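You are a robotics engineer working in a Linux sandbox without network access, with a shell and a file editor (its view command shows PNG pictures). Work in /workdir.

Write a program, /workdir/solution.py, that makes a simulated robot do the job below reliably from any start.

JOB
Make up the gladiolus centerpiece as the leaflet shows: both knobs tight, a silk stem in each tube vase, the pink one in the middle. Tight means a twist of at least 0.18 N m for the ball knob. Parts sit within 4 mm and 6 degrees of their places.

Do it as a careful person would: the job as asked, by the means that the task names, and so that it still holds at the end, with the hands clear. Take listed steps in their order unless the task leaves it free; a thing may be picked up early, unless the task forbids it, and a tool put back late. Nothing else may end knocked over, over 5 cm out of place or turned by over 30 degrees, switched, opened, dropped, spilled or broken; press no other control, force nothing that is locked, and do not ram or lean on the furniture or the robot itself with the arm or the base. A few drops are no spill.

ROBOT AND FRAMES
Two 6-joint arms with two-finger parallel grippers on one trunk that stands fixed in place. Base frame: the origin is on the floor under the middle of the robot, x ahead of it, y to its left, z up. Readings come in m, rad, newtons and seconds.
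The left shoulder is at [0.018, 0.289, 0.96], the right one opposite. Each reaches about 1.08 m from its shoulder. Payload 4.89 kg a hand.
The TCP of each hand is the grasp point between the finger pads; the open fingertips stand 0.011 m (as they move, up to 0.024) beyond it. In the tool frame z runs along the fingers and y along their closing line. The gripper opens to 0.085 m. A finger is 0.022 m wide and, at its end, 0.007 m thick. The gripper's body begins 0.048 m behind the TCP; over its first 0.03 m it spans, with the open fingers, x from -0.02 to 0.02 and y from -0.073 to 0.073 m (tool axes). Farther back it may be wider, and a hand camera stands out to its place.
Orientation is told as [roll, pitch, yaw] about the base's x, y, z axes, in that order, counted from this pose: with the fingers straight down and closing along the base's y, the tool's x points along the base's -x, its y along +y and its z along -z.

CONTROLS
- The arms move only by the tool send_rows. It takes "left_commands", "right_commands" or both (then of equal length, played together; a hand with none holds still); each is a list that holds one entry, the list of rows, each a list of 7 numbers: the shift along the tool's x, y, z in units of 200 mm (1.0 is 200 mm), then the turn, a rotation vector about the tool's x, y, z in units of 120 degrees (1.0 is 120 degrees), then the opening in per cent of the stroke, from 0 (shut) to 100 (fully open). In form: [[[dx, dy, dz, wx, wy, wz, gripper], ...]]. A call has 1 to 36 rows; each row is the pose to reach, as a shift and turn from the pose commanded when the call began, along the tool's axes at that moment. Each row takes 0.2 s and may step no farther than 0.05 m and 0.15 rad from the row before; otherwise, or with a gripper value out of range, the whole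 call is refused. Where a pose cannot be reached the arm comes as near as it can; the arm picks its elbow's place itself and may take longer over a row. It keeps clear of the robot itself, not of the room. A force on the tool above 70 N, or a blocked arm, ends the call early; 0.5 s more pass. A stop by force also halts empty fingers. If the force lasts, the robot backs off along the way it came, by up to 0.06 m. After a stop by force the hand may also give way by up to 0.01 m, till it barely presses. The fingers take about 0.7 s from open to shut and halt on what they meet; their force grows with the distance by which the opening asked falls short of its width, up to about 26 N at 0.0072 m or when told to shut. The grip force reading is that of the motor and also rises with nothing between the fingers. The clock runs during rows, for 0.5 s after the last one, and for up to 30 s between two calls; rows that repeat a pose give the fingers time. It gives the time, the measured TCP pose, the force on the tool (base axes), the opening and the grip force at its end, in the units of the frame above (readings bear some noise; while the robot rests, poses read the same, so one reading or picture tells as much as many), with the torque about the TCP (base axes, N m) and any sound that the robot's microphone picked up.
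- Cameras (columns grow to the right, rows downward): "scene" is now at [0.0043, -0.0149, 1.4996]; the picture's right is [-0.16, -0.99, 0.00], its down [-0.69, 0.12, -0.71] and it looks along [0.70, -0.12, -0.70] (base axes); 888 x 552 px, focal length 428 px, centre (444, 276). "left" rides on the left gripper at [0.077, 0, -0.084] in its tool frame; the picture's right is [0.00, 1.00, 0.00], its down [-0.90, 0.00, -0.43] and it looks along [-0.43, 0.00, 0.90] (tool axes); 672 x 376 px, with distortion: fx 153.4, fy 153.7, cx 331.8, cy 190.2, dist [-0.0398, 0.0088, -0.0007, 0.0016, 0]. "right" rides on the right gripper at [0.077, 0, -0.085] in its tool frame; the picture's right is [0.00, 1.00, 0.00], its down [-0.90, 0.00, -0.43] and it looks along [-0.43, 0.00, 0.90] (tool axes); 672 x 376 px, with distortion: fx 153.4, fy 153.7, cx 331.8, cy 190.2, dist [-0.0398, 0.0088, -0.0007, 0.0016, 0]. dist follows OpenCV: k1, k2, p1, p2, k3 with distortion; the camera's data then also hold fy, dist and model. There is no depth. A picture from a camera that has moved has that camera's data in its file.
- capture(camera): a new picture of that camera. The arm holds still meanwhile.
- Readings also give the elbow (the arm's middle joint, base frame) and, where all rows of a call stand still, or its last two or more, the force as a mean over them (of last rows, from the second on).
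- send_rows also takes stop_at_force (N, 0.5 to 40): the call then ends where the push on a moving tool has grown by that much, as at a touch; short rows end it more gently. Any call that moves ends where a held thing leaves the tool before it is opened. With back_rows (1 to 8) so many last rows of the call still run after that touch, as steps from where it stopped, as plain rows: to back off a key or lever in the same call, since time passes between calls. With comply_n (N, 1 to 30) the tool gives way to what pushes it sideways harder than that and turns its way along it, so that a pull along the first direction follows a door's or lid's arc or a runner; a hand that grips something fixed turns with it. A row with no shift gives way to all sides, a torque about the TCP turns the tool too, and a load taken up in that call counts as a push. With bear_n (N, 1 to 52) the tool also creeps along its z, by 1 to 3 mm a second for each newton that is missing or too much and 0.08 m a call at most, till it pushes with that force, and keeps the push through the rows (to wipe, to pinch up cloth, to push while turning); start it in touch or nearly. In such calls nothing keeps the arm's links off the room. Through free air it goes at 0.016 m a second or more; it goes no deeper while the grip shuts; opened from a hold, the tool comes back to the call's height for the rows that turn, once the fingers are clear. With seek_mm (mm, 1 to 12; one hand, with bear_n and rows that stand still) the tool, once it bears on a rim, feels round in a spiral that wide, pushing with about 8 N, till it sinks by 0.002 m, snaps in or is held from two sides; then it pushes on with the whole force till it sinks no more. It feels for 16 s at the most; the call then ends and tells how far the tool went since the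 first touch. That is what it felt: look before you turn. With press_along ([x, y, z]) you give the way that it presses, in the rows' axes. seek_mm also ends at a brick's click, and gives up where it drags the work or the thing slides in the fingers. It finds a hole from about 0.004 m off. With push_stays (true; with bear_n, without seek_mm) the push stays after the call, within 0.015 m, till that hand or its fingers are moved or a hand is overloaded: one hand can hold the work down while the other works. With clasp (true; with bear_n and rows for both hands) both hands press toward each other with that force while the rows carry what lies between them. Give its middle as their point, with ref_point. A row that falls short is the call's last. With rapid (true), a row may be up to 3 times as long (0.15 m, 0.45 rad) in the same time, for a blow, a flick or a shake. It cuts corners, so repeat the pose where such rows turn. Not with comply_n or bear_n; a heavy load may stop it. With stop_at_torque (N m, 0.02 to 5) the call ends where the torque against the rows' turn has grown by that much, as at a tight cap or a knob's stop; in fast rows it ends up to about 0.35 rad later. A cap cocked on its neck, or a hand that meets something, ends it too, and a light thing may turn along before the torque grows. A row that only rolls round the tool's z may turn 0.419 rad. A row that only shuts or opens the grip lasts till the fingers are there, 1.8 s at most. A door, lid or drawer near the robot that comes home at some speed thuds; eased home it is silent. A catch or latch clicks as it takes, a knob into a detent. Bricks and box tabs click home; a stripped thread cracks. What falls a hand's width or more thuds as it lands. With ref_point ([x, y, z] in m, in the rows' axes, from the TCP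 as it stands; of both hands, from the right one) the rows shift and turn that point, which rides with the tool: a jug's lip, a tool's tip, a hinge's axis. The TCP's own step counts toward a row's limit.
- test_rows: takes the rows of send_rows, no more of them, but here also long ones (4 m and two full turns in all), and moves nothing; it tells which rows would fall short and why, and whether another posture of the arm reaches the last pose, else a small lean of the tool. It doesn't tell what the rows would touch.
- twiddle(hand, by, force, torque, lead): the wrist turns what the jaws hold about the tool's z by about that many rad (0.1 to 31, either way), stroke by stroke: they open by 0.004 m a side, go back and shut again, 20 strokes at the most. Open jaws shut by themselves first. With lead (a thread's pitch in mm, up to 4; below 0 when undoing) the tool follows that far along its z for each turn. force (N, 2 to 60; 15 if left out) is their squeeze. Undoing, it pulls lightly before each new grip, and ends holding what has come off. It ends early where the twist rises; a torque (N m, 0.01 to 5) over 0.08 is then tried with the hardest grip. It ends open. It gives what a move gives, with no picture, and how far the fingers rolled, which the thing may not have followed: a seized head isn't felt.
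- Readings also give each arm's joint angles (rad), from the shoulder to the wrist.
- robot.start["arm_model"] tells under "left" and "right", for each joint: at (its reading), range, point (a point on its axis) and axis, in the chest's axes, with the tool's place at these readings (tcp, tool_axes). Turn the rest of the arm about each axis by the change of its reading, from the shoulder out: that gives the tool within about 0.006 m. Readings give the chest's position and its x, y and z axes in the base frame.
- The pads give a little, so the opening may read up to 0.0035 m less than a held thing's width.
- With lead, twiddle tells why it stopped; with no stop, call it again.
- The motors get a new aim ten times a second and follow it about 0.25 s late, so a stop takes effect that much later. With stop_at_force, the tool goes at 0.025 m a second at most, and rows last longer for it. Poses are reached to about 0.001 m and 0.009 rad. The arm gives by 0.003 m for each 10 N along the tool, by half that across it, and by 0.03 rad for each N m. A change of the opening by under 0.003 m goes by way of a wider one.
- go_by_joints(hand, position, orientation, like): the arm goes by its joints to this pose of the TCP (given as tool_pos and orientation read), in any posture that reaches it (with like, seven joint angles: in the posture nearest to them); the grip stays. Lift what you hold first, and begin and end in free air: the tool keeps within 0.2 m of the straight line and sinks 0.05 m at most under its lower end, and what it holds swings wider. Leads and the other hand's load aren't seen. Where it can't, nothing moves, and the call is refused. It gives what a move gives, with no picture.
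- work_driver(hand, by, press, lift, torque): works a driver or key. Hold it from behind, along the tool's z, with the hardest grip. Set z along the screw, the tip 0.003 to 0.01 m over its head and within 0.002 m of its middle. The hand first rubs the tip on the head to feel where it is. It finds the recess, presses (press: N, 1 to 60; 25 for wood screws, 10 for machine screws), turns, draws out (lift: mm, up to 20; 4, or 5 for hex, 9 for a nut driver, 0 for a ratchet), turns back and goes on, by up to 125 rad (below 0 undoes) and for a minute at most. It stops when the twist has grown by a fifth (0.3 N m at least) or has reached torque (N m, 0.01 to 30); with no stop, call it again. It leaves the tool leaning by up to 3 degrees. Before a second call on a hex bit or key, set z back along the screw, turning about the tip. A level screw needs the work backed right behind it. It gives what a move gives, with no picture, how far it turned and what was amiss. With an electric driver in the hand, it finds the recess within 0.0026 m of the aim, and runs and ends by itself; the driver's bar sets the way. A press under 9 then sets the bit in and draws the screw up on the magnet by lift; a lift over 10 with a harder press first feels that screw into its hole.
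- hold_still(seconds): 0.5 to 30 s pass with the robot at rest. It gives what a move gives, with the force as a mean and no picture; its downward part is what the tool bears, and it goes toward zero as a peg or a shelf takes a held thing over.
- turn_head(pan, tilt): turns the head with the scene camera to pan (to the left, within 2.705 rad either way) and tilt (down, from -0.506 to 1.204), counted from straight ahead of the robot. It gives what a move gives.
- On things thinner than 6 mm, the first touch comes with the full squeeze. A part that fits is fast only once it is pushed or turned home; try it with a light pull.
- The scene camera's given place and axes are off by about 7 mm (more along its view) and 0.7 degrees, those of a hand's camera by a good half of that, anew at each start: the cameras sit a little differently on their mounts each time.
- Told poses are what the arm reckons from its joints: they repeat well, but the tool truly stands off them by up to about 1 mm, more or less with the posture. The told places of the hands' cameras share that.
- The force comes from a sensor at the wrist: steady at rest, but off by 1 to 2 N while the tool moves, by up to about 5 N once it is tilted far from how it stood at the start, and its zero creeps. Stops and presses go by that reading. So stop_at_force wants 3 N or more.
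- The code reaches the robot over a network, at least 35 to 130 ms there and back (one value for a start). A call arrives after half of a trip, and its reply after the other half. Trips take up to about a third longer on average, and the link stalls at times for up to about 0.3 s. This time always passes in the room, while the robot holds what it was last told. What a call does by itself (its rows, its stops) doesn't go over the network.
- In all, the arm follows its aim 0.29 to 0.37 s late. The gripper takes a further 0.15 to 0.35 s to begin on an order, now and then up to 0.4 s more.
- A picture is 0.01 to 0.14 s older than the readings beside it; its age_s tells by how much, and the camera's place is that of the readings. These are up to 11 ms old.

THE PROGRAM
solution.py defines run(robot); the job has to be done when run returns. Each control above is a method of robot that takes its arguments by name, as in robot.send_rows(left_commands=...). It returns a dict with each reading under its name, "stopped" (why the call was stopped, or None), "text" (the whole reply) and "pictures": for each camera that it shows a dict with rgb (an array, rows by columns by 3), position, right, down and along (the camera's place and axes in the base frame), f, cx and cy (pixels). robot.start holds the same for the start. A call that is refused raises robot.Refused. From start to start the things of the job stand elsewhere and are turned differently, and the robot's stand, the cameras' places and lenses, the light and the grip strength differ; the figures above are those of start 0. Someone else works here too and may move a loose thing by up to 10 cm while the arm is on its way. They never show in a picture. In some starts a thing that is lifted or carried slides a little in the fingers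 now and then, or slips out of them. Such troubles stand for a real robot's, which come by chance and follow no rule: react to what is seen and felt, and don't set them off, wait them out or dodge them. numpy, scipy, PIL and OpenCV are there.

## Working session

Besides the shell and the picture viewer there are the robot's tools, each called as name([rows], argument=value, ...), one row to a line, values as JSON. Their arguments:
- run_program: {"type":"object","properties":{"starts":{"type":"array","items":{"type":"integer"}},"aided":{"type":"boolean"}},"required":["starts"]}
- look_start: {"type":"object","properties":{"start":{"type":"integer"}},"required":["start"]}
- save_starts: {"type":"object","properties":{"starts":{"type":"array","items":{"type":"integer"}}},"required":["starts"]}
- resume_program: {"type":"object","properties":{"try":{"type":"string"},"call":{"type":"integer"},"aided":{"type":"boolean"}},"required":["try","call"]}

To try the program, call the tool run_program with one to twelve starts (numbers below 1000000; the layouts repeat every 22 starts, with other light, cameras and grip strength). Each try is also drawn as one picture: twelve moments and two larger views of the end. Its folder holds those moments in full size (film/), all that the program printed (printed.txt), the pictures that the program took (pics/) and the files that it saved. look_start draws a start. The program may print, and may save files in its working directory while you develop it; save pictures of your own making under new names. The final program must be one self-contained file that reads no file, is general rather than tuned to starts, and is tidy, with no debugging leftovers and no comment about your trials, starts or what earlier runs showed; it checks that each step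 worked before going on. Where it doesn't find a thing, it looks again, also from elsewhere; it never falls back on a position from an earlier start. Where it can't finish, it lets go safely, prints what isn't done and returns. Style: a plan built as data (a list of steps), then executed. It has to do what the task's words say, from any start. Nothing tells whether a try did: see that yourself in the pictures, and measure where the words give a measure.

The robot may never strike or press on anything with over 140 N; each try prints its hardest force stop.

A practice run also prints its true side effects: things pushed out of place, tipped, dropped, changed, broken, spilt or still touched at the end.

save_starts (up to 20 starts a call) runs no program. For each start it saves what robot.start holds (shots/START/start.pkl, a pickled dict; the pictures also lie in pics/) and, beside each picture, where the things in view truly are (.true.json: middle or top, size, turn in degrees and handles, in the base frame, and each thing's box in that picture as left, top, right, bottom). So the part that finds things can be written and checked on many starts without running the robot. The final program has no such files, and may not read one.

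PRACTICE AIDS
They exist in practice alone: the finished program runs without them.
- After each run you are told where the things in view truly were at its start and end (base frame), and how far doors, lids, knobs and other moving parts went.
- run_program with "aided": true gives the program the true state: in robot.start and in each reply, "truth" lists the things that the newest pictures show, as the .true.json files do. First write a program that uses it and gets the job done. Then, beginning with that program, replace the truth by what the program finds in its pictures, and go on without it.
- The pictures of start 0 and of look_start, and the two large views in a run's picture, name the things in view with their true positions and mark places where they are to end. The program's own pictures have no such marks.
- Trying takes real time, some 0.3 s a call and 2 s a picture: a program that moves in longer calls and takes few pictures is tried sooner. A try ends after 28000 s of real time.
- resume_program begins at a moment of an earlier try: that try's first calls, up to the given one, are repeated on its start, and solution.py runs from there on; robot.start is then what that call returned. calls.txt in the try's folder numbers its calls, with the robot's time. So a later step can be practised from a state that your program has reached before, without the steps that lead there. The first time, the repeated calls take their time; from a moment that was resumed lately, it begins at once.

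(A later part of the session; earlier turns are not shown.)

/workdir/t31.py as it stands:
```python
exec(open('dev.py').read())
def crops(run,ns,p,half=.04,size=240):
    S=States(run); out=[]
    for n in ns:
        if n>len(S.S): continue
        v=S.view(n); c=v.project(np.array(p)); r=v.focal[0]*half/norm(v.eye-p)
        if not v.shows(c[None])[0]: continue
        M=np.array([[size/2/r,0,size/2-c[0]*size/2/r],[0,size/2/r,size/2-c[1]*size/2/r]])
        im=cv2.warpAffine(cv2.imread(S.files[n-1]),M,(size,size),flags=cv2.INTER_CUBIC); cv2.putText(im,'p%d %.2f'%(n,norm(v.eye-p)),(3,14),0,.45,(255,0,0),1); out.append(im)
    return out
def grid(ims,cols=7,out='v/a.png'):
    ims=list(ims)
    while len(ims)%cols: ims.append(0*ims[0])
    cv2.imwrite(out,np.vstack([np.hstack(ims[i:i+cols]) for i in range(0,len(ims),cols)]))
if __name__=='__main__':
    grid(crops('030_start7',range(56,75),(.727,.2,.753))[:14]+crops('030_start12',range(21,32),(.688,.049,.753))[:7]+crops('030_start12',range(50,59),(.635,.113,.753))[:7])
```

```bash
cd /workdir; sed -n 1,290p src/j_job.py
```

```text
# ---------------------------------------------------------------- the job

# Poses from which the left hand looks the bench over: x, y, z, yaw, pitch. The right hand mirrors them.
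VANTAGES = ((0.74, 0.44, 1.0, 0.0, 0.3), (0.8, 0.25, 0.96, 1.3, 0.0),
            (0.76, 0.08, 0.97, -0.3, 0.5), (0.78, 0.12, 0.96, -1.9, 0.0))
COUNTS = {RAIL: 1, HOLDER: 1, TUBE: 3, STEM: 3, KNOB: 2}
TUBE_SEAT = BASE_TOP - SOCKET_DEPTH
TIGHT = 0.225
SLIDES = np.arange(0, 0.031, 0.005)


@dataclass(frozen=True)
class Seat:
    """A place on the stand for one part; `number` picks the post or the hole."""
    kind: Kind
    number: int
    pink: bool = False

    @property
    def local(self):
        if self.kind is KNOB:
            return pose((POSTS[self.number], 0, RAIL_TOP))
        return pose((HOLES[self.number], 0, TUBE_SEAT + 0.008 * (self.kind is STEM)))


class Job:
    def __init__(self, robot):
        self.link = Link(robot)
        self.arms = [Arm(self.link, side) for side in ('right', 'left')]
        self.head_mount = np.zeros(6)
        self.bench = Bench()
        self.planner = Planner(self.arms, self.bench)
        self.stand = None
        self.mounted = {}
        self.filling = None
        self.surveys = 0

    @property
    def laden(self):
        return next((arm for arm in self.arms if arm.load is not None), None)

    def height(self, thing):
        return thing.frame[2, 3] - self.stand.frame[2, 3]

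    # ------------------------------------------------------------ getting about

    def drive(self, arm, goal, opening=None):
        arm.aim = arm.frame
        if not self.planner.is_clear(arm, arm.aim):
            arm.ease(within_reach(arm, backed(arm.aim, 0.06) if arm.load is None else shifted(arm.aim, 0.06 * Z)))
        speed = dict(pace=0.04, swing=0.13) if arm.load is None else dict(pace=0.025, swing=0.09)
        if arm.move(*self.planner.route(arm, goal), opening=opening, **speed):
            raise Failed(f'the {arm.side} arm was stopped on its way')

    def park(self, *arms):
        for arm in arms:
            if displacement(arm.frame, arm.home) > 0.02:
                self.drive(arm, arm.home)

    def travel(self, arm, goal, opening=None):
        self.park(*(other for other in self.arms if other is not arm))
        self.drive(arm, goal, opening)

    def close_in(self, arm, goal):
        if not arm.settle(goal):
            raise Failed(f'something is in the way of the {arm.side} hand')

    # ------------------------------------------------------------ looking

    def overview(self):
        self.park(*self.arms)
        self.link.call('turn_head', pan=-0.1, tilt=0.72)
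        return self.link.view('scene', self.head_mount)

    def sweep(self, arm):
        """Pictures from the hand's vantage points, which are a little different at each survey."""
        views = []
        for x, y, z, yaw, pitch in VANTAGES:
            shift = 0.05 * heading(2.4 * self.surveys) * (self.surveys > 0)
            frame = within_reach(arm, pose(shift + (x, -arm.inward * y, z), tool_axes(-arm.inward * yaw, pitch)))
            if margins(arm, frame[None], arm.balls, self.bench.solids())[1] > 0.03:
                self.travel(arm, frame, 0.0)
                views.append(arm.look())
        return views

    def calibrate_hands(self, views):
        """Finds the three boards and, from them, how each hand's camera sits on its mount; each helps with the other."""
        self.bench.things.clear()
        for arm in self.arms:
            arm.mount[:] = 0
        for _ in range(4):
            known, search = len(self.bench.things), Search(views, *BETWEEN_ARMS)
            for kind in (BASE, RAIL, HOLDER):
                self.bench.discover(kind, 1, search, enough=0.1)
            fits = [self.bench.fit(board, views) for board in self.bench.things]
            if fits:
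                adjust(fits, (8, 6, 5, 4, 3, 2, 1.5, 1.5), [(arm.mount, HAND_MOUNT) for arm in self.arms])
            self.bench.things = [Thing(fit.kind, fit.frame, fit.kind.rests[0]) for fit in fits if fit.agreement > 0.65]
            if known == 3:
                break
        if not self.bench.loose(BASE):
            raise Failed('the base is not in sight')
        self.stand = self.bench.loose(BASE)[0]

    def calibrate_head(self, scene):
        """Shifts and then fits the head's camera so that it shows the boards where they are known to be."""
        self.head_mount[:] = 0
        search, corner = Search([scene], *BETWEEN_ARMS), -20 * CELL * (X + Y)
        scores = sum(search.scores(board.rest, shifted(board.frame, corner), (41, 41)) for board in self.bench.things)
        offset = corner + CELL * np.r_[np.unravel_index(scores.argmax(), scores.shape), 0]
        self.head_mount[:3] = -offset @ scene.told[:3, :3]
        adjust([self.bench.fit(board, [scene], freedom={0: 0.0003, 1: 0.0003}) for board in self.bench.things],
               mounts=[(self.head_mount, HEAD_MOUNT)])

    def has_rail(self, shows):
        """Takes the base for a stand with its rail if the test `shows` then finds it. Tells whether it does."""
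        self.stand.kind = STAND
        if not shows(self.stand):
            self.stand.kind = BASE
        return self.stand.kind is STAND

    def survey(self, is_first=False):
        """Looks the whole bench over and finds all loose parts anew. Tells whether none is missing.

        A part that was lost at its seat may have dropped into it, so that seat is looked at too.
        """
        views = [view for arm in self.arms for view in self.sweep(arm)] + [self.overview()]
        self.surveys += 1
        if is_first:
            self.calibrate_hands(views[:-1])
            self.calibrate_head(views[-1])
            self.bench.discover(LEAFLET, 2, Search(views[-1:], *BACK_OF_BENCH))
        self.mounted.pop(self.filling, None)
        self.bench.things = [self.stand, *self.bench.loose(LEAFLET), *self.mounted.values()]
        near, wide = Search(views, *BETWEEN_ARMS), Search(views, *WORK_AREA)
        if self.filling is RAIL:
            self.has_rail(lambda stand: self.bench.locate(stand, near, BASE.enough))
        if not self.bench.locate(self.stand, near):
            raise Failed('the base is not in sight')
        if isinstance(seat := self.filling, Seat):
            part = Thing(seat.kind, seat.local, seat.kind.rests[0], self.stand, seat.pink)
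            if self.bench.shows_seated(part, views):
                self.bench.things.append(part)
                self.mounted[seat] = part
        counts = {kind: count for kind, count in COUNTS.items() if kind is not RAIL or self.stand.kind is BASE}
        for kind, count in counts.items():
            self.bench.discover(kind, count, wide if kind is STEM else near)
        self.bench.map_bare_top(views[-1])
        return all(self.bench.count(kind) == count for kind, count in counts.items())

    def sight(self, arm):
        """A picture from a laden hand. It renews the load's pose in the fingers, and has the load masked out.

        A long part that does not show clearly where it was is looked for farther down, as it may have slid.
        """
        view, load = arm.look(), arm.load
        pads = backed(view.tool, 0.012 - fingertip(arm.width))
        fit = refit(self.bench.fit(load, [view], view.tool @ arm.hold, GRIP_PLAY, pads), 9)
        if load.kind in (TUBE, STEM) and fit.agreement < 0.85 and fit.looked_for > 50:
            slid = clearest(adjust([replace(fit, frame=view.tool @ arm.first_hold @ pose(-slide * Z))]) for slide in SLIDES)
            if slid.agreement > max(0.5, fit.agreement + 0.14):
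                fit, arm.hold = slid, inverse(view.tool) @ slid.frame
        if fit.agreement > 0.35:
            load.local = inverse(view.tool) @ fit.frame
        load.cover(view, 2)
        return view

    def track(self, thing, views):
        """Renews the thing's pose from the pictures. Tells whether it is still where it was.

        One picture does not tell for sure how a knob or a stem rests that has moved; that takes a survey.
        """
        before, around = thing.frame, (thing.middle - 0.14, thing.middle + 0.14)
        if not self.bench.confirm(thing, views):
            is_found = self.bench.locate(thing, Search(views[-1:], *around))
            if not is_found or thing.kind in (KNOB, STEM) and thing.has_left(before):
                raise Failed(f'the {thing.kind.name} is not where it was')
        return not thing.has_left(before)

    # ------------------------------------------------------------ picking up and setting down

    def reach_for(self, choose):
        """Goes to just short of the grasp that `choose` plans, looking twice on the way; plans anew if things have moved."""
        for _ in range(6):
            carry = choose()
            if not np.isfinite(carry.cost):
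                raise Failed(f'no hand can get at the {carry.thing.kind.name}')
            arm, landmark = carry.arm, carry.thing.carrier or carry.thing
            self.travel(arm, within_reach(arm, backed(carry.grasp, 0.11)), HANDLING[carry.thing.kind].opening)
            views = [arm.look()]
            if self.track(landmark, views):
                self.close_in(arm, backed(carry.grasp, 0.04))
                if self.track(landmark, views + [arm.look()]):
                    return carry
        raise Failed(f'the {landmark.kind.name} does not stay in place')

    def close_on(self, carry):
        """Goes in along the fingers and grips; checks that the fingers hold the width expected."""
        arm, kind = carry.arm, carry.thing.kind
        blocked = arm.ease(carry.grasp, 5)
        if not blocked:
            arm.grip(0.0)
        if blocked or abs(arm.width - HANDLING[kind].width) > 0.004:
            self.let_go(arm, kind)
            raise Failed(f'the {arm.side} hand got no proper grip on the {kind.name}')

    def take(self, carry):
        self.close_on(carry)
        arm, part = carry.arm, carry.thing
        arm.holds(part, part.frame @ carry.spin)
        self.mounted = {seat: other for seat, other in self.mounted.items() if other is not part}
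        return arm

    def let_go(self, arm, kind):
        arm.load = None
        arm.grip(HANDLING[kind].opening)
        arm.ease(within_reach(arm, backed(arm.aim, 0.06)))

    def fetch(self, parts, place):
        """Lifts the handiest of the parts in a grip that can take it to the place, regripping on the bench if need be."""
        for _ in range(6):
            carry = self.reach_for(lambda: cheapest(self.planner.carry(part, place) for part in parts))
            arm = self.take(carry)
            arm.ease(shifted(arm.aim, LIFT * Z))
            if carry.place is place:
                return arm
            self.set_down(arm, carry.place)
        raise Failed(f'the {parts[0].kind.name} could not be got into the right grip')

    def lower(self, arm, height, force):
        """Brings the load's foot to this height, unless it touches first. Tells whether it touched."""
        return arm.ease(shifted(arm.aim, (height - self.height(arm.load)) * Z), force, rest=1)

    def withdraw(self, arm, height, trouble):
        self.lower(arm, height, 15)
        raise Failed(trouble)

    def set_down(self, arm, place):
        part, ground = arm.load, place.frame[2, 3] - TABLE
        frame = place.frame @ self.planner.aim_at(arm, place)[1]
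        self.travel(arm, shifted(frame, place.rise * Z) @ inverse(part.local))
        self.sight(arm)
        self.close_in(arm, shifted(frame, 0.015 * Z) @ inverse(part.local))
        touched = self.lower(arm, ground - 0.008, 4)
        if not touched or self.height(part) - ground > (0.02 if part.kind is STEM else 0.008):
            self.withdraw(arm, ground + place.rise, f'the {part.kind.name} found no footing')
        part.put(place.frame)
        part.rest = place.rest
        self.let_go(arm, part.kind)

    def empty_hands(self):
        """Puts a part that is in hand down on a free spot, or on another if that does not work."""
        arm = self.laden
        if arm is None:
            return
        rests = [ways[arm.load.kind] for ways in (READY, FALLEN) if arm.load.kind in ways]
        spots = [spot for rest in rests for spot in self.planner.free_spots(arm.load, rest)]
        spots.sort(key=lambda spot: self.planner.aim_at(arm, spot)[0] + 5 * (spot.rest is not rests[0]))
        for spot in spots[:4]:
            try:
                self.set_down(arm, spot)
            except Failed as trouble:
                print(f'while emptying the hand: {trouble}')
            if arm.load is None:
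                return
        raise Failed(f'there is nowhere to put the {arm.load.kind.name} down')

    # ------------------------------------------------------------ fitting parts to the stand

    def offer(self, kind, goal, entry, pink=False, into=None):
        """Brings a part of this kind to the height `entry` over its goal, a pose on the stand. Returns the arm."""
        def place():
            return Place(self.stand.frame @ goal, rise=entry + 0.02 - goal[2, 3], into=into)

        def over(height):
            return shifted(self.stand.frame @ goal @ spin, (height - goal[2, 3]) * Z) @ inverse(arm.load.local)

        parts = [part for part in self.bench.loose(kind) if part.pink == pink]
        if self.laden is None and not parts:
            raise Failed(f'no such {kind.name} is in sight')
        arm = self.laden or self.fetch(parts, place())
        view = self.sight(arm)
        for _ in range(4):
            cost, spin = self.planner.aim_at(arm, place())
            if not np.isfinite(cost):
                raise Failed(f'the {arm.side} hand cannot bring the {kind.name} to its seat')
            self.travel(arm, self.planner.lookout(arm, view, over(entry + 0.02), self.stand))
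            view = self.sight(arm)
            if self.track(self.stand, [view]):
                self.travel(arm, over(entry + 0.02))
```

```bash
cd /workdir; sed -n 290,560p src/j_job.py; cat src/z_dev.py; cat dev.py
```

```text
                self.travel(arm, over(entry + 0.02))
                views = [view, self.sight(arm)]
                if kind is STEM or self.track(self.stand, views):
                    self.close_in(arm, over(entry))
                    return arm
        raise Failed('the stand does not stay in place')

    def feel_for(self, arm, rim, sink, floor, offsets, pivot=None):
        """Lowers the load toward `floor` at one offset after another, till its foot goes `sink` deeper than a rim.

        The rim's height is the given one, or that of most touches if they are higher. Returns the depth found, or zero.
        """
        over, touches = arm.aim, []
        for offset in offsets:
            arm.ease(sway(offset, pivot) @ over)
            self.lower(arm, floor, 4)
            depth = max(rim, np.median(touches or rim)) - self.height(arm.load)
            if depth > sink:
                return depth
            touches.append(self.height(arm.load))
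            over = shifted(over, ((arm.frame - over)[2, 3] + 0.003) * Z)
            arm.ease(sway(offset, pivot) @ over, rest=0)
        arm.ease(over)
        return 0.0

    def work_in(self, arm, height, pivot=None):
        """Lowers the load's foot to this height, wobbling it past edges. Tells whether it got there."""
        for phase, radius in enumerate((0.002, 0.0013, 0.0028, 0.002, 0.0035)):
            if self.height(arm.load) > height + 0.001:
                self.lower(arm, height - 0.004, 6)
            if self.height(arm.load) < height + 0.003:
                return True
            top = shifted(arm.aim, 0.0015 * Z)
            rows = [sway(radius * heading(phase + 2.5 * (i // 2)), pivot) @ shifted(top, -0.00018 * i * Z) for i in range(32)]
            if arm.send([top] * 2 + rows + [shifted(top, -0.0065 * Z)] * 2, stop_at_force=8):
                arm.ease(top)
                self.sight(arm)
        return False

    def leave(self, arm, part, seat):
        """Lets go of a part at its seat, and looks from above and from the side whether it stays there."""
        part.put(self.stand.frame @ seat.local, self.stand)
        self.mounted[seat] = part
        self.let_go(arm, part.kind)
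        views = [arm.look()]
        arm, beside = self.planner.side_view(part)
        self.travel(arm, beside, 0.0)
        views.append(arm.look())
        if not self.track(self.stand, views) or self.bench.shows_seated(part, views) is False:
            raise Failed(f'the {part.kind.name} does not show in its seat')

    def bring_within_reach(self):
        """Slides the stand, if need be, to where an upright hand reaches both posts."""
        for _ in range(4):
            if self.planner.is_handy(self.stand):
                if not self.mounted and self.stand.frame[:3, 0] @ (self.stand.middle - self.arms[0].root) > 0:
                    self.stand.put(self.stand.frame @ spun(np.pi))
                return
            self.empty_hands()
            carry = self.reach_for(lambda: self.planner.slide(self.stand))
            self.close_on(carry)
            arm, level = carry.arm, self.stand.frame[2, 3]
            goal = flat(*carry.place.frame[:2, 3], yaw_of(carry.place.frame), level)
            arm.move(goal @ inverse(self.stand.frame) @ arm.aim, pace=0.005, swing=0.04, stop_at_force=15)
            reached = arm.frame @ inverse(carry.spin @ carry.grip)
            self.stand.put(flat(*reached[:2, 3], yaw_of(reached), level))
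            self.let_go(arm, STAND)
            self.track(self.stand, [arm.look()])
        raise Failed('the stand does not come within reach')

    def set_on_stud(self, seat):
        """Sets a knob on its stud. A first touch beside the hole tells how high it stands when it is not on."""
        arm = self.offer(KNOB, seat.local, STUD_TOP + 0.006)
        offsets = [0.0045 * arm.aim[:3, 1], *probes(0.002, 0.004)]
        if not 0 < self.feel_for(arm, 0.0, 0.0011, RAIL_TOP, offsets) < 0.005:
            self.withdraw(arm, STUD_TOP + 0.025, 'the knob does not find the stud')
        return arm

    def run_down(self, arm, torque):
        """Turns the knob under the fingers till it resists. Tells whether it did."""
        for _ in range(4):
            reply = self.link.call('twiddle', hand=arm.side, by=31, force=15, torque=torque, lead=1.0)
            arm.aim = arm.frame
            if reply['stopped']:
                return 'twist' in reply['stopped']
        return False

    def thread_tube(self, seat, hole):
        """Brings a tube's foot through the rail's hole. That it passed there tells how it leans."""
        arm = self.offer(TUBE, seat.local, RAIL_TOP + 0.005)
        tube, through, gripped = arm.load, COLLAR_TOP - 0.008, TUBE_LENGTH - 0.012
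        if not (self.feel_for(arm, RAIL_TOP, 0.005, through - 0.004, probes(0.004, 0.008)) and self.work_in(arm, through)
                and self.bench.confirm(self.stand, [self.sight(arm)], just_seen=True)):
            self.withdraw(arm, RAIL_TOP + 0.025, 'the tube vase does not go through the rail')
        centre, pinch = apply(self.stand.frame, hole), apply(tube.frame, gripped * Z)
        arm.holds(tube, along(pinch, unit(pinch - centre)) @ spun(yaw_of(tube.frame)) @ pose(-gripped * Z))
        return arm

    def twist(self, arm):
        return self.link.call('hold_still', seconds=0.5)[f'{arm.side}_wrist_torque'][2]

    # ------------------------------------------------------------ the steps

    def find_parts(self):
        if not self.survey(is_first=True):
            self.survey(is_first=True)

    def mount_rail(self):
        self.filling = RAIL
        if self.stand.kind is STAND:
            return
        arm = self.offer(RAIL, pose(COLLAR_TOP * Z), STUD_TOP + 0.004)
        if not self.work_in(arm, COLLAR_TOP) or self.height(arm.load) < COLLAR_TOP - 0.003:
            self.withdraw(arm, STUD_TOP + 0.025, 'the rail does not go onto the posts')
        self.bench.things.remove(arm.load)
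        self.let_go(arm, RAIL)
        if not self.has_rail(lambda stand: self.bench.confirm(stand, [arm.look()])):
            raise Failed('the rail does not show on the posts')

    def start_knob(self, post):
        self.filling = seat = Seat(KNOB, post)
        self.bring_within_reach()
        if seat in self.mounted:
            arm = self.take(self.reach_for(lambda: self.planner.regrip(self.mounted[seat], TURNING)))
        else:
            arm = self.set_on_stud(seat)
        knob, arm.load = arm.load, None
        self.run_down(arm, 0.08)
        self.leave(arm, knob, seat)

    def tighten_knob(self, post):
        """Presses the stand down by the knob, so that it stays put, and turns in small steps while reading the twist."""
        self.filling = None
        self.bring_within_reach()
        carry = self.reach_for(lambda: self.planner.regrip(self.mounted[Seat(KNOB, post)], TURNING))
        arm = carry.arm
        unloaded = np.mean([self.twist(arm) for _ in range(4)])
        self.close_on(carry)
        arm.move(backed(arm.aim, -0.005), pace=0.001)
        twists = [0.0] * 3
        while len(twists) < 25 and np.mean(twists[-3:]) < TIGHT:
            arm.move(arm.aim @ spun(0.04))
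            twists.append(arm.read('wrist_torque')[2] - unloaded)
        arm.move(arm.frame)
        tight = np.mean(twists[-3:]) >= TIGHT or self.run_down(arm, TIGHT)
        self.let_go(arm, KNOB)
        if not tight:
            raise Failed('the knob does not get tight')

    def seat_tube(self, number):
        """Once a tube is through the rail it is let go there in any case; if it stands too high, it is taken again."""
        self.filling = seat = Seat(TUBE, number)
        hole = HOLES[number], 0, RAIL_MIDDLE
        if seat not in self.mounted:
            arm = self.thread_tube(seat, hole)
        elif self.height(self.mounted[seat]) > TUBE_SEAT + 0.003:
            arm = self.take(self.reach_for(lambda: self.planner.regrip(self.mounted[seat], SEATING[TUBE])))
            self.lower(arm, BASE_TOP + 0.005, 6)
        else:
            return
        tube, pivot = arm.load, apply(self.stand.frame, hole)
        arm.settle(flat(*pivot[:2], yaw_of(tube.frame), tube.frame[2, 3]) @ inverse(tube.local))
        self.lower(arm, BASE_TOP + 0.005, 6)
        if self.feel_for(arm, BASE_TOP, 0.005, TUBE_SEAT - 0.004, probes(0.0035, 0.007), pivot):
            self.work_in(arm, TUBE_SEAT, pivot)
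        self.leave(arm, tube, seat)
        if self.height(tube) > TUBE_SEAT + 0.003:
            raise Failed('the tube vase is not down in its socket')

    def plant_stem(self, number, pink):
        """The stem is let go a little above the vase's floor, where the fingers are still clear of its mouth.

        If it lands on the mouth or the rail instead, it is askew in the fingers, and is put down to be taken anew.
        """
        self.filling = seat = Seat(STEM, number, pink)
        if seat in self.mounted:
            return
        vase, mouth, release = self.mounted[Seat(TUBE, number)], TUBE_SEAT + TUBE_LENGTH, shifted(seat.local, 0.017 * Z)
        arm = self.offer(STEM, release, mouth + 0.012, pink, vase)
        self.lower(arm, release[2, 3], 4)
        if self.height(arm.load) > release[2, 3] + 0.015:
            self.lower(arm, mouth + 0.04, 15)
            self.empty_hands()
            raise Failed('the stem does not go into its vase')
        if self.bench.shows_seated(vase, [self.sight(arm)]) is False:
            self.withdraw(arm, mouth + 0.03, 'the vase is no longer where the stem went')
        self.leave(arm, arm.load, seat)

    def inspect(self):
        scene = self.overview()
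        if not (self.bench.confirm(self.stand, [scene]) or self.bench.locate(self.stand, Search([scene], *BETWEEN_ARMS))):
            raise Failed('the stand is not in sight')
        for part in self.mounted.values():
            if part.kind is not STEM and self.bench.shows_seated(part, [scene]) is False:
                raise Failed(f'a {part.kind.name} does not show in its seat')

    # ------------------------------------------------------------ after trouble

    def recover(self, attempt):
        """Makes ready for another attempt: a part still in hand gets one more try, else all is looked at anew."""
        if attempt % 2 == 0 or self.laden is None:
            self.empty_hands()
            self.survey()

    def lay_down_here(self):
        if (arm := self.laden) is not None:
            self.lower(arm, -0.01, 4)
            self.let_go(arm, arm.load.kind)

    def give_up(self):
        for action in (self.empty_hands, self.lay_down_here, lambda: self.park(*self.arms)):
            try:
                action()
            except Failed as trouble:
                print(f'while clearing up: {trouble}')


FAR, MIDDLE, NEAR = 0, 1, -1
PLAN = [
    ('find the parts', Job.find_parts),
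    ('set the rail on the posts', Job.mount_rail),
    ('screw a knob onto the far post', Job.start_knob, FAR),
    ('tighten the far knob', Job.tighten_knob, FAR),
    ('screw a knob onto the near post', Job.start_knob, NEAR),
    ('tighten the near knob', Job.tighten_knob, NEAR),
    ('stand a tube vase in the far hole', Job.seat_tube, FAR),
    ('stand a tube vase in the middle hole', Job.seat_tube, MIDDLE),
    ('stand a tube vase in the near hole', Job.seat_tube, NEAR),
    ('put a white stem in the far vase', Job.plant_stem, FAR, False),
    ('put the pink stem in the middle vase', Job.plant_stem, MIDDLE, True),
    ('put a white stem in the near vase', Job.plant_stem, NEAR, False),
    ('clear the hands and look the centerpiece over', Job.inspect),
]
ATTEMPTS = 16


def carry_out(job, title, action, *arguments):
    """Does one step of the plan, with several attempts. Tells whether it worked."""
    for attempt in range(ATTEMPTS):
        try:
            if attempt and action not in (Job.find_parts, Job.inspect):
                job.recover(attempt)
            action(job, *arguments)
            return True
        except (Failed, ValueError) as trouble:
            print(f'{title}: {trouble}')
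    return False


def run(robot):
    job = Job(robot)
    for number, step in enumerate(PLAN):
        if not carry_out(job, *step):
            job.give_up()
            print('Not done: ' + '; '.join(title for title, *_ in PLAN[number:]))
            return
    print('The centerpiece is made up.')


# ================= development hooks
import pickle, time as _time
def _t(job=None): return '%6.1f'%_L[0].readings['time']
_L=[None]
def _p(f): return '(%.4f %.4f %.4f %s)'%(*f[:3,3],'y%.1f'%np.degrees(yaw_of(f)) if f[2,2]>.95 else 'b%.0f t%.2f'%(np.degrees(bearing(f[:3,2])),f[2,2]))
def _wrap(cls,name,after=None,before=None):
    old=getattr(cls,name)
    def new(self,*a,**k):
        if before: before(self,*a,**k)
        r=old(self,*a,**k)
        if after: after(self,r,*a,**k)
        return r
    setattr(cls,name,new)
_n=[0]; _pics=[0]; _S=[]; _J=[None]
def _ri(t):
    R=[*t.kind.rests,*t.kind.perches]; return R.index(t.rest) if t.rest in R else 0
def _call(s,r,control,**k):
    _L[0]=s; _n[0]+=1
    if control=='capture':
        _pics[0]+=1; j=_J[0]
        _S.append(dict(cam=k['camera'],call=_n[0],camera={a.side:a.camera for a in j.arms},pic={a:b for a,b in r['pictures'][k['camera']].items() if a!='rgb'},read={a:b for a,b in s.readings.items() if a not in('pictures','arm_model','text','truth')},
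            mounts=[m.copy() for m in (j.arms[0].mount,j.arms[1].mount,j.head_mount)],things=[(t.kind.name,t.frame,getattr(t.carrier,'side',None) or (t.carrier and 'stand'),t.pink,_ri(t)) for t in j.bench.things]))
        pickle.dump(dict(S=_S,bare=j.bench.bare.astype(np.float16) if j.bench.bare is not None else None),open('states.pkl','wb'))
    for ln in r['text'].split('\n'):
        if 'sound' in ln.lower() or 'heard' in ln: print(_t(),'  SOUND',ln[:150])
    if control=='twiddle': print(_t(),'  twiddle',r.get('fingers rolled'),r['stopped'],r[k['hand']+'_tool_pos'],r[k['hand']+'_force'])
    elif r['stopped'] and ('as much as was asked' not in r['stopped'] or k.get('stop_at_force')==15) or 'out of reach' in r['text']: print(_t(),'  !! call',_n[0],(r['stopped'] or r['text'])[:110],r.get('left_tool_pos'),r.get('right_tool_pos'))
_wrap(Link,'call',_call)
_adj=adjust; _last=[]
def adjust(fits,*a,**k):
    r=_adj(fits,*a,**k)
    if len(fits)>1: print('   joint',[(f.kind.name,round(float(f.agreement),2)) for f in fits])
    return r
_rf=refit
def refit(*a,**k):
    r=_rf(*a,**k); _last.append(r); return r
_sc=stalk_contrast
def stalk_contrast(*a):
    r=_sc(*a); print('    stalk',r and round(float(r),2)); return r
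def _b(s,thing,*a,**k): _last.clear(); s._was=thing.frame
_wrap(Bench,'confirm',lambda s,r,t,v,**k:print(_t(),'  confirm p%d'%_pics[0],t.kind.name,r,'a%.2f n%d'%(_last[0].agreement,_last[0].looked_for),'d%.1f'%(1000*displacement(s._was,t.frame)),_p(t.frame)),_b)
_wrap(Bench,'best_place',lambda s,r,t,S,R,tb:R and print('   best',t.kind.name,'%.2f'%r[0],(_p(r[1]),[*t.kind.rests,*t.kind.perches].index(r[2])) if r[1] is not None else None,'PINK'*int(t.kind is STEM and r[1] is not None and is_pink(r[1],S.views))))
def _s0(s,arm,**k): arm._h=arm.hold
def _s1(s,r,arm,**k):
    d=inverse(arm.first_hold)@arm.load.local
    print(_t(),'  in hand p%d'%_pics[0],'a%.2f n%d'%(_last[-1].agreement,_last[-1].looked_for),np.round(d[:3,3]*1000,1),np.round(turn_vector(d)*1000),'JUMP'*(arm._h is not arm.hold))
_wrap(Job,'sight',_s1,_s0)
_wrap(Bench,'shows_seated',lambda s,r,p,v,**k:print(_t(),'  in place p%d'%_pics[0],p.kind.name,r,*['a%.2f n%d %s'%(f.agreement,f.looked_for,np.round((f.frame-s._was)[:3,3]*1000)) for f in _last]),_b)
_rfo=Job.reach_for
def _reach(s,choose):
    def ch():
        c=choose()
        if c.arm is not None: print(_t(),' take',c.thing.kind.name,c.arm.side,'c%.1f p%.2f x%.3f r%.2f'%(c.cost,np.arctan2(c.grip[0,2],-c.grip[2,2]),c.grip[0,3],c.grip[2,1]),_p(c.thing.frame),'->',c.place and _p(c.place.frame),'cpu %.0f'%_time.process_time())
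        return c
    return _rfo(s,ch)
Job.reach_for=_reach
_wrap(Arm,'grip',lambda arm,r,o:o==0 and print(_t(),'  gripped w%.4f'%arm.width,arm.read('grip_force'),arm.force,'call',_n[0]))
_wrap(Job,'lower',lambda s,r,arm,h,f:print(_t(),'  lower to %.3f:'%h,r,'%.4f'%s.height(arm.load),arm.force))
_wrap(Job,'calibrate_head',lambda s,r,*a:print('   mounts',*[np.round(m*1000,1) for m in (s.arms[0].mount,s.arms[1].mount,s.head_mount)]))
_co=carry_out
def carry_out(job,title,*a):
    _L[0]=job.link; _J[0]=job; print(_t(),'STEP',title,'call',_n[0],'cpu %.0f'%_time.process_time())
    return _co(job,title,*a)
_mv=Arm.move
def _move(s,*w,**k):
    tw=len(w)==1 and abs(displacement(s.aim,w[0])-.13*.04)<1e-6
    r=_mv(s,*w,**k)
    if tw: print(' %.2f/%.0f'%(s.read('wrist_torque')[2],s.force[2]),end='')
    return r
Arm.move=_move

import builtins as _bi
_log=open('log.txt','w')
_pr=_bi.print
def print(*a,**k):
    _pr(*a,**k,file=_log,flush=True)
    t=' '.join(map(str,a))
    if not t.startswith(' ') and not t[:1].isdigit() and not t.startswith('-'): _pr(*a,**k)

_run=run
def run(robot):
    import traceback
    try: _run(robot)
    except Exception: print('CRASH',traceback.format_exc()[-900:]); raise
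    finally: print('end t%.0f cpu %.0f calls %d pics %d'%(_L[0].readings['time'],_time.process_time(),_n[0],_pics[0]))
import glob,pickle,json
for f in sorted(glob.glob('/workdir/src/[a-y]_*.py')): exec(compile(open(f).read(),f,'exec'))
def toolpose(pic):
    v=View(pic,np.zeros(6)); return v
def draw(view,fits=(),k=3,crop=None):
    im=cv2.resize(np.clip(view.rgb*(0.6+0.4*view.free[...,None]),0,255).astype(np.uint8)[:,:,::-1],None,fx=k,fy=k,interpolation=cv2.INTER_CUBIC)
    for f in fits:
        for m in f.matches:
            if m.view is view:
                e=m.misses(f.frame)
                for p,q,d in zip(m.pixels,view.project(apply(f.frame,m.points)),e):
                    cv2.circle(im,tuple(np.round((q+.5)*k-.5).astype(int)),1,(255,0,0),-1)
                    cv2.circle(im,tuple(np.round((p+.5)*k-.5).astype(int)),1,(0,255,0) if abs(d)<.8 else (0,0,255),-1)
    if crop is not None: im=im[crop[1]*k:crop[3]*k,crop[0]*k:crop[2]*k]
    return im
def loadpic(path,mount=None,width=None,side='right'):
    d=json.load(open(path.replace('.png','.json'))); d['rgb']=cv2.imread(path)[:,:,::-1].copy()
    v=View(d,np.zeros(6) if mount is None else mount)
    if width is not None:
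        cam=pose((0.077,0,-0.085),np.array([[0,1,0],[-.9026,0,-.4305],[-.4305,0,.9026]]).T)
        v.tool=v.told@inverse(cam)
        for hull in hand_hulls(width): v.hide(apply(v.tool,hull),4)
    return v
MOUNT1=np.array([0.00007,0.00136,0.0006,-0.00375,-0.0037,0.0051])
def survey(s):
    d=pickle.load(open(glob.glob(f'/workdir/runs/02[45]_start{s}/survey.pkl')[0],'rb'))
    V=[]; T=[]
    for e in d['D']:
        v=View(e['pic'],np.zeros(6)); V.append(v)
        if e['cam']!='scene':
            cam=pose((0.077,0,-0.085),np.array([[0,1,0],[-.9026,0,-.4305],[-.4305,0,.9026]]).T)
            v.tool=v.told@inverse(cam)
            for hull in hand_hulls(e['width']): v.hide(apply(v.tool,hull),4)
        for t in (e['truth']['things'] if isinstance(e['truth'],dict) else e['truth']):
            if 'size' in t and not any(o['name']==t['name'] and o['centre']==t['centre'] for o in T): T.append(t)
    return V,T,d['start']
def picpath(run,n):
    fs=sorted(glob.glob(glob.glob(f'/workdir/runs/{run}*')[0]+'/pics/*.png'))[3:]
    return fs[n-1]
def sheet(run,ns,out='/workdir/v/sheet.png',k=1,cols=2):
    ims=[]
    for n in ns:
        im=cv2.imread(picpath(run,n)); im=cv2.resize(im,(int(672*k),int(376*k)),interpolation=cv2.INTER_CUBIC)
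        cv2.putText(im,'p%d'%n,(5,20),0,.6,(0,255,255),2); ims.append(im)
    while len(ims)%cols: ims.append(0*ims[0])
    cv2.imwrite(out,np.vstack([np.hstack(ims[i:i+cols]) for i in range(0,len(ims),cols)]))
ALLK={k.name:k for k in list(globals().values()) if isinstance(k,Kind)}
class States:
    def __init__(s,run):
        s.run=run; s.dir=glob.glob(f'/workdir/runs/{run}*')[0]; d=pickle.load(open(s.dir+'/states.pkl','rb')); s.S=d['S']; s.bare=d['bare']
        s.files=sorted(glob.glob(s.dir+'/pics/*.png'))[3:]
        s.mounts=dict(zip(('right','left','scene'),[m.copy() for m in s.S[-1]['mounts']]))
    def view(s,n):
        e=s.S[n-1]; pic=dict(e['pic']); pic['rgb']=cv2.imread(s.files[n-1])[:,:,::-1].copy(); v=View(pic,s.mounts[e['cam']]); v.cam=e['cam']; v.n=n
        if e['cam']!='scene':
            r=e['read']; side=e['cam']
            v.tool=pose(r[side+'_tool_pos'],Rotation.from_euler('xyz',r[side+'_orientation']).as_matrix()@TOOL_DOWN); v.width=r[side+'_grip_width']
            if e.get('camera'): v.tool=pose(v.tool[:3,3],v.told[:3,:3]@e['camera'][side][:3,:3].T); v.told=v.tool@e['camera'][side]
            for hull in hand_hulls(v.width): v.hide(apply(v.tool,hull),4)
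        return v
    def bench(s,n):
        B=Bench(); B.bare=None if s.bare is None else s.bare.astype(float)
        for name,f,c,pink,r in s.S[n-1]['things']:
            t=Thing(ALLK[name],f,[*ALLK[name].rests,*ALLK[name].perches][r],None,pink); t.where=c; B.things.append(t)
        return B
```

```bash
cd /workdir; cat t36.py; cat t50.py; sed -n 1,200p runs/035_start67/log.txt | cut -c1-170 | head -90
```

```text
exec(open('t31.py').read().split("if __name__")[0])
import sys,time
NAME={BASE:'vase stand base',STAND:'vase stand base',RAIL:'top rail',HOLDER:'tube holder',KNOB:'ball knob',TUBE:'tube vase',STEM:'silk gladiolus',LEAFLET:'leaflet'}
CEN={BASE:.064,STAND:.064,RAIL:.006,HOLDER:.013,KNOB:.0165,TUBE:.0725,STEM:.179}
_bp=Bench.best_place; LK=[]
def bp(s,*a): r=_bp(s,*a); LK.append(r[0]); return r
Bench.best_place=bp
def redo(run,ns,T=None):
    S=States(run); V=[S.view(n) for n in ns]; B=S.bench(ns[0]); B.things=[t for t in B.things if t.kind in(BASE,STAND,LEAFLET) or t.where=='stand']
    for t in B.things: t.rest=t.kind.rests[0]
    st=B.loose(BASE,STAND)[0]; near,wide=Search(V,*BETWEEN_ARMS),Search(V,*WORK_AREA); out=[]; t0=time.time()
    for t in B.things:
        if t.where=='stand': t.put(t.frame,st)
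    LK.clear(); B.locate(st,near); out.append('%s %.2f'%(st.kind.name,max(LK)))
    if st.kind is STAND:
        for kind,seats in((KNOB,[(x,0,RAIL_TOP) for x in POSTS]),(TUBE,[(x,0,.012) for x in HOLES]),(STEM,[(x,0,.02) for x in HOLES])):
            for p in seats:
                t=Thing(kind,pose(p),kind.rests[0],st); there=[o for o in B.things if o.kind is kind and o.carrier is st and norm(o.local[:3,3]-p)<.02]
                for o in there: B.things.remove(o)
                r=B.shows_seated(t,V); B.things+=there
                if bool(r)!=bool(there) or t.local[2,3]!=p[2] and r: out.append('SEAT?%s%s%s'%(kind.name[:4],r,np.round(t.local[:3,3],3)))
                elif there: out.append('ok')
    for kind,c in COUNTS.items():
        if kind is RAIL and st.kind is STAND: continue
        out.append('|'+kind.name[:4])
        for k in range(c-B.count(kind)):
            t=Thing(kind,pose(),kind.rests[0]); R=[*kind.rests,*kind.perches]; LK.clear()
            if not B.locate(t,wide if kind is STEM else near): out.append('none'); break
            m=apply(t.local,CEN[kind]*Z); e=min([norm(m-x['centre']) for x in T if x['name']==NAME[kind]]+[.999]) if T and kind is not HOLDER else 0
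            out.append('%.2f'%max(LK)+('r%d'%R.index(t.rest) if R.index(t.rest) else '')+('(e%.0f)'%(e*1000) if e>.003 else '')
              +('[b%.0f t%.1f]'%(np.degrees(bearing(t.local[:3,2])),t.local[2,2]) if kind in(TUBE,KNOB) and t.local[2,2]<.9 else '')+('P' if kind is STEM and is_pink(t.local,V) else ''))
            B.things.append(t)
    print(run[4:],' '.join(out),'%.0fs'%(time.time()-t0),flush=True); return S,V,B
def save(name,S,B): pickle.dump((S.bare,[(t.kind.name,t.frame,[*t.kind.rests,*t.kind.perches].index(t.rest),t.pink,t.carrier is not None) for t in B.things]),open('v/drop%s.pkl'%name,'wb'))
if __name__=='__main__':
  for s in sys.argv[1:]:
    if ':' in s:
        st,n=s.split(':'); S,V,B=redo('030_start'+st,range(int(n),int(n)+9)); save(st+'_'+n,S,B)
    else:
        n0,n1,T=pickle.load(open('runs/031_start%s/drop.pkl'%s,'rb')); S,V,B=redo('031_start'+s,range(n0+1,n1+1),T); save(s,S,B)
exec(open('dev.py').read())
import sys
sheet(sys.argv[1],list(map(int,sys.argv[2].split(','))),k=float(sys.argv[3]) if len(sys.argv)>3 else 1)
   0.0 STEP find the parts call 0 cpu 1
   best base 0.45 ('(0.7593 -0.1744 0.7402 y45.2)', 0) 
   best rail 0.28 ('(0.7875 0.0042 0.7398 y3.6)', 0) 
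   best rail 0.00 None 
   best tube holder 0.29 ('(0.8546 0.1458 0.7405 y-0.0)', 0) 
   joint [('base', 0.91), ('rail', 0.92), ('tube holder', 0.83)]
   joint [('base', 0.91), ('rail', 0.92), ('tube holder', 0.83)]
   joint [('base', 0.93), ('rail', 0.95), ('tube holder', 0.91)]
   mounts [-1.6 -4.   4.6 -9.3 -3.6  8.4] [  6.4   1.3 -10.1  -0.8   1.5   3.1] [-1.6 -2.1  4.3 -4.5  2.   6.8]
   best leaflet 0.52 ('(1.0411 -0.1576 0.7400 y0.2)', 0) 
   best leaflet 0.00 None 
   best base 0.83 ('(0.7600 -0.1739 0.7398 y44.5)', 0) 
   best rail 0.89 ('(0.7896 0.0025 0.7397 y3.3)', 0) 
   best tube holder 0.84 ('(0.8599 0.1445 0.7399 y-0.1)', 0) 
   best tube vase 0.78 ('(0.9756 0.0033 0.7400 y0.0)', 0) 
   best tube vase 0.75 ('(0.8267 0.2288 0.7400 y0.0)', 0) 
   best tube vase 0.61 ('(0.6741 0.2141 0.7400 y0.0)', 0) 
   best stem 0.84 ('(0.6498 -0.5136 0.7770 b9 t0.00)', 0) 
   best stem 0.84 ('(0.6614 -0.5876 0.7771 b9 t0.00)', 0) PINK
   best stem 0.75 ('(0.6384 -0.4389 0.7772 b9 t0.00)', 0) 
   best knob 0.75 ('(0.7683 0.2133 0.7400 y0.0)', 0) 
   best knob 0.66 ('(0.7032 0.1079 0.7400 y0.0)', 0) 
  57.4 STEP set the rail on the posts call 21 cpu 16
  57.4  take rail right c0.2 p0.00 x0.000 r0.00 (0.7896 0.0025 0.7397 y3.3) -> (0.7600 -0.1739 0.8478 y44.5) cpu 16
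  80.1   confirm p10 rail True a0.94 n208 d0.6 (0.7899 0.0022 0.7399 y3.3)
  89.0   confirm p11 rail True a0.93 n208 d0.6 (0.7900 0.0024 0.7404 y3.3)
  94.8   gripped w0.0461 21.9 [-0.2  0.1  0.5] call 30
  98.1   in hand p12 a0.72 n147 [-0.   0.6  0.4] [ 0.  1. -2.] 
 100.6   !! call 33 stopped in row 8 (right hand): the held thing left the tool; the commanded pose is now the measured one [0.449, 0.63, 1.1464] [0.7414, -0.0267, 0.9241
set the rail on the posts: the rail has slipped out of the right hand
   best stand 0.00 None 
   best base 0.85 ('(0.7601 -0.1742 0.7398 y44.5)', 0) 
   best rail 0.86 ('(0.7737 -0.0044 0.7396 y5.5)', 0) 
   best tube holder 0.83 ('(0.8602 0.1446 0.7398 y-0.1)', 0) 
   best tube vase 0.77 ('(0.9758 0.0032 0.7400 y0.0)', 0) 
   best tube vase 0.78 ('(0.8270 0.2287 0.7400 y0.0)', 0) 
   best tube vase 0.61 ('(0.6745 0.2144 0.7400 y0.0)', 0) 
   best stem 0.81 ('(0.6386 -0.4392 0.7771 b9 t0.00)', 0) 
   best stem 0.82 ('(0.6501 -0.5144 0.7770 b9 t0.00)', 0) 
   best stem 0.82 ('(0.6614 -0.5880 0.7770 b9 t0.00)', 0) PINK
   best knob 0.77 ('(0.7686 0.2133 0.7400 y0.0)', 0) 
   best knob 0.63 ('(0.7033 0.1084 0.7400 y0.0)', 0) 
 151.5  take rail right c0.1 p0.00 x0.000 r0.00 (0.7737 -0.0044 0.7396 y5.5) -> (0.7601 -0.1742 0.8478 y44.5) cpu 25
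 166.0   confirm p22 rail True a0.94 n208 d0.5 (0.7740 -0.0041 0.7399 y5.5)
 174.9   confirm p23 rail True a0.92 n208 d0.8 (0.7739 -0.0041 0.7407 y5.5)
 180.4   gripped w0.0461 21.3 [-0.5 -0.2 -0.2] call 62
 183.7   in hand p24 a0.71 n148 [-0.2  0.6  0.3] [0. 2. 0.] 
 190.6   in hand p25 a0.72 n161 [-0.3  0.5 -5.6] [0. 3. 2.] 
 190.6   confirm p25 base True a0.91 n154 d0.9 (0.7596 -0.1736 0.7400 y44.5)
 194.0   !! call 67 stopped in row 14 (right hand): the held thing left the tool; the commanded pose is now the measured one [0.4526, 0.6302, 1.1519] [0.7613, -0.175, 0.9
set the rail on the posts: the rail has slipped out of the right hand
   best stand 0.00 None 
   best base 0.79 ('(0.7600 -0.1739 0.7397 y44.5)', 0) 
   best rail 0.00 None 
   best rail 0.00 None 
   best tube holder 0.85 ('(0.8600 0.1446 0.7398 y-0.0)', 0) 
   best tube vase 0.76 ('(0.9758 0.0033 0.7400 y0.0)', 0) 
   best tube vase 0.64 ('(0.6738 0.2141 0.7400 y0.0)', 0) 
   best tube vase 0.69 ('(0.8268 0.2292 0.7400 y0.0)', 0) 
   best stem 0.85 ('(0.6385 -0.4388 0.7773 b9 t0.00)', 0) 
   best stem 0.77 ('(0.6496 -0.5147 0.7772 b9 t0.00)', 0) 
   best stem 0.79 ('(0.6616 -0.5871 0.7772 b9 t0.00)', 0) PINK
   best knob 0.78 ('(0.7684 0.2134 0.7400 y0.0)', 0) 
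   best knob 0.67 ('(0.7034 0.1082 0.7400 y0.0)', 0) 
set the rail on the posts: no such rail is in sight
   best stand 0.00 None 
   best base 0.78 ('(0.7600 -0.1740 0.7398 y44.5)', 0) 
   best rail 0.00 None 
   best rail 0.00 None 
   best tube holder 0.83 ('(0.8599 0.1445 0.7397 y-0.0)', 0) 
   best tube vase 0.78 ('(0.9755 0.0030 0.7400 y0.0)', 0) 
   best tube vase 0.64 ('(0.6740 0.2141 0.7400 y0.0)', 0) 
   best tube vase 0.70 ('(0.8265 0.2289 0.7400 y0.0)', 0) 
   best stem 0.85 ('(0.6496 -0.5136 0.7771 b9 t0.00)', 0) 
   best stem 0.82 ('(0.6610 -0.5879 0.7770 b9 t0.00)', 0) PINK
   best stem 0.83 ('(0.6381 -0.4391 0.7772 b9 t0.00)', 0) 
   best knob 0.75 ('(0.7683 0.2133 0.7400 y0.0)', 0) 
   best knob 0.71 ('(0.7033 0.1080 0.7400 y0.0)', 0) 
set the rail on the posts: no such rail is in sight
   best stand 0.00 None 
   best base 0.82 ('(0.7602 -0.1739 0.7396 y44.5)', 0) 
   best rail 0.00 None 
   best rail 0.00 None 
   best tube holder 0.83 ('(0.8600 0.1446 0.7398 y-0.1)', 0) 
   best tube vase 0.78 ('(0.9759 0.0034 0.7400 y0.0)', 0) 
   best tube vase 0.76 ('(0.8269 0.2288 0.7400 y0.0)', 0) 
   best tube vase 0.65 ('(0.6741 0.2143 0.7400 y0.0)', 0) 
   best stem 0.76 ('(0.6384 -0.4394 0.7772 b9 t0.00)', 0) 
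   best stem 0.82 ('(0.6500 -0.5140 0.7770 b9 t0.00)', 0) 
   best stem 0.80 ('(0.6617 -0.5880 0.7770 b9 t0.00)', 0) PINK
```

```bash
cd /workdir; python3 t50.py 035_start67 26,27,28,29,30,31,32,33 1.0; ls runs/035_start67; cat runs/035_start67/calls.txt | sed -n 55,80p | cut -c1-150
```

```text
calls.txt
film
film.png
log.txt
pics
printed.txt
solution.py
states.pkl
55 166.1 s capture
56 170.8 s send_rows
57 172.2 s send_rows
58 173.5 s send_rows
59 174.9 s send_rows
60 174.9 s capture
61 178.2 s send_rows
62 180.4 s send_rows
63 183.7 s send_rows
64 183.8 s capture
65 190.6 s send_rows
66 190.7 s capture
67 194.0 s send_rows
68 198.0 s send_rows
69 198.1 s capture
70 202.6 s send_rows
71 202.7 s capture
72 207.7 s send_rows
73 207.8 s capture
74 212.9 s send_rows
75 212.9 s capture
76 218.7 s send_rows
77 223.3 s send_rows
78 223.4 s capture
79 228.0 s send_rows
80 228.1 s capture
```

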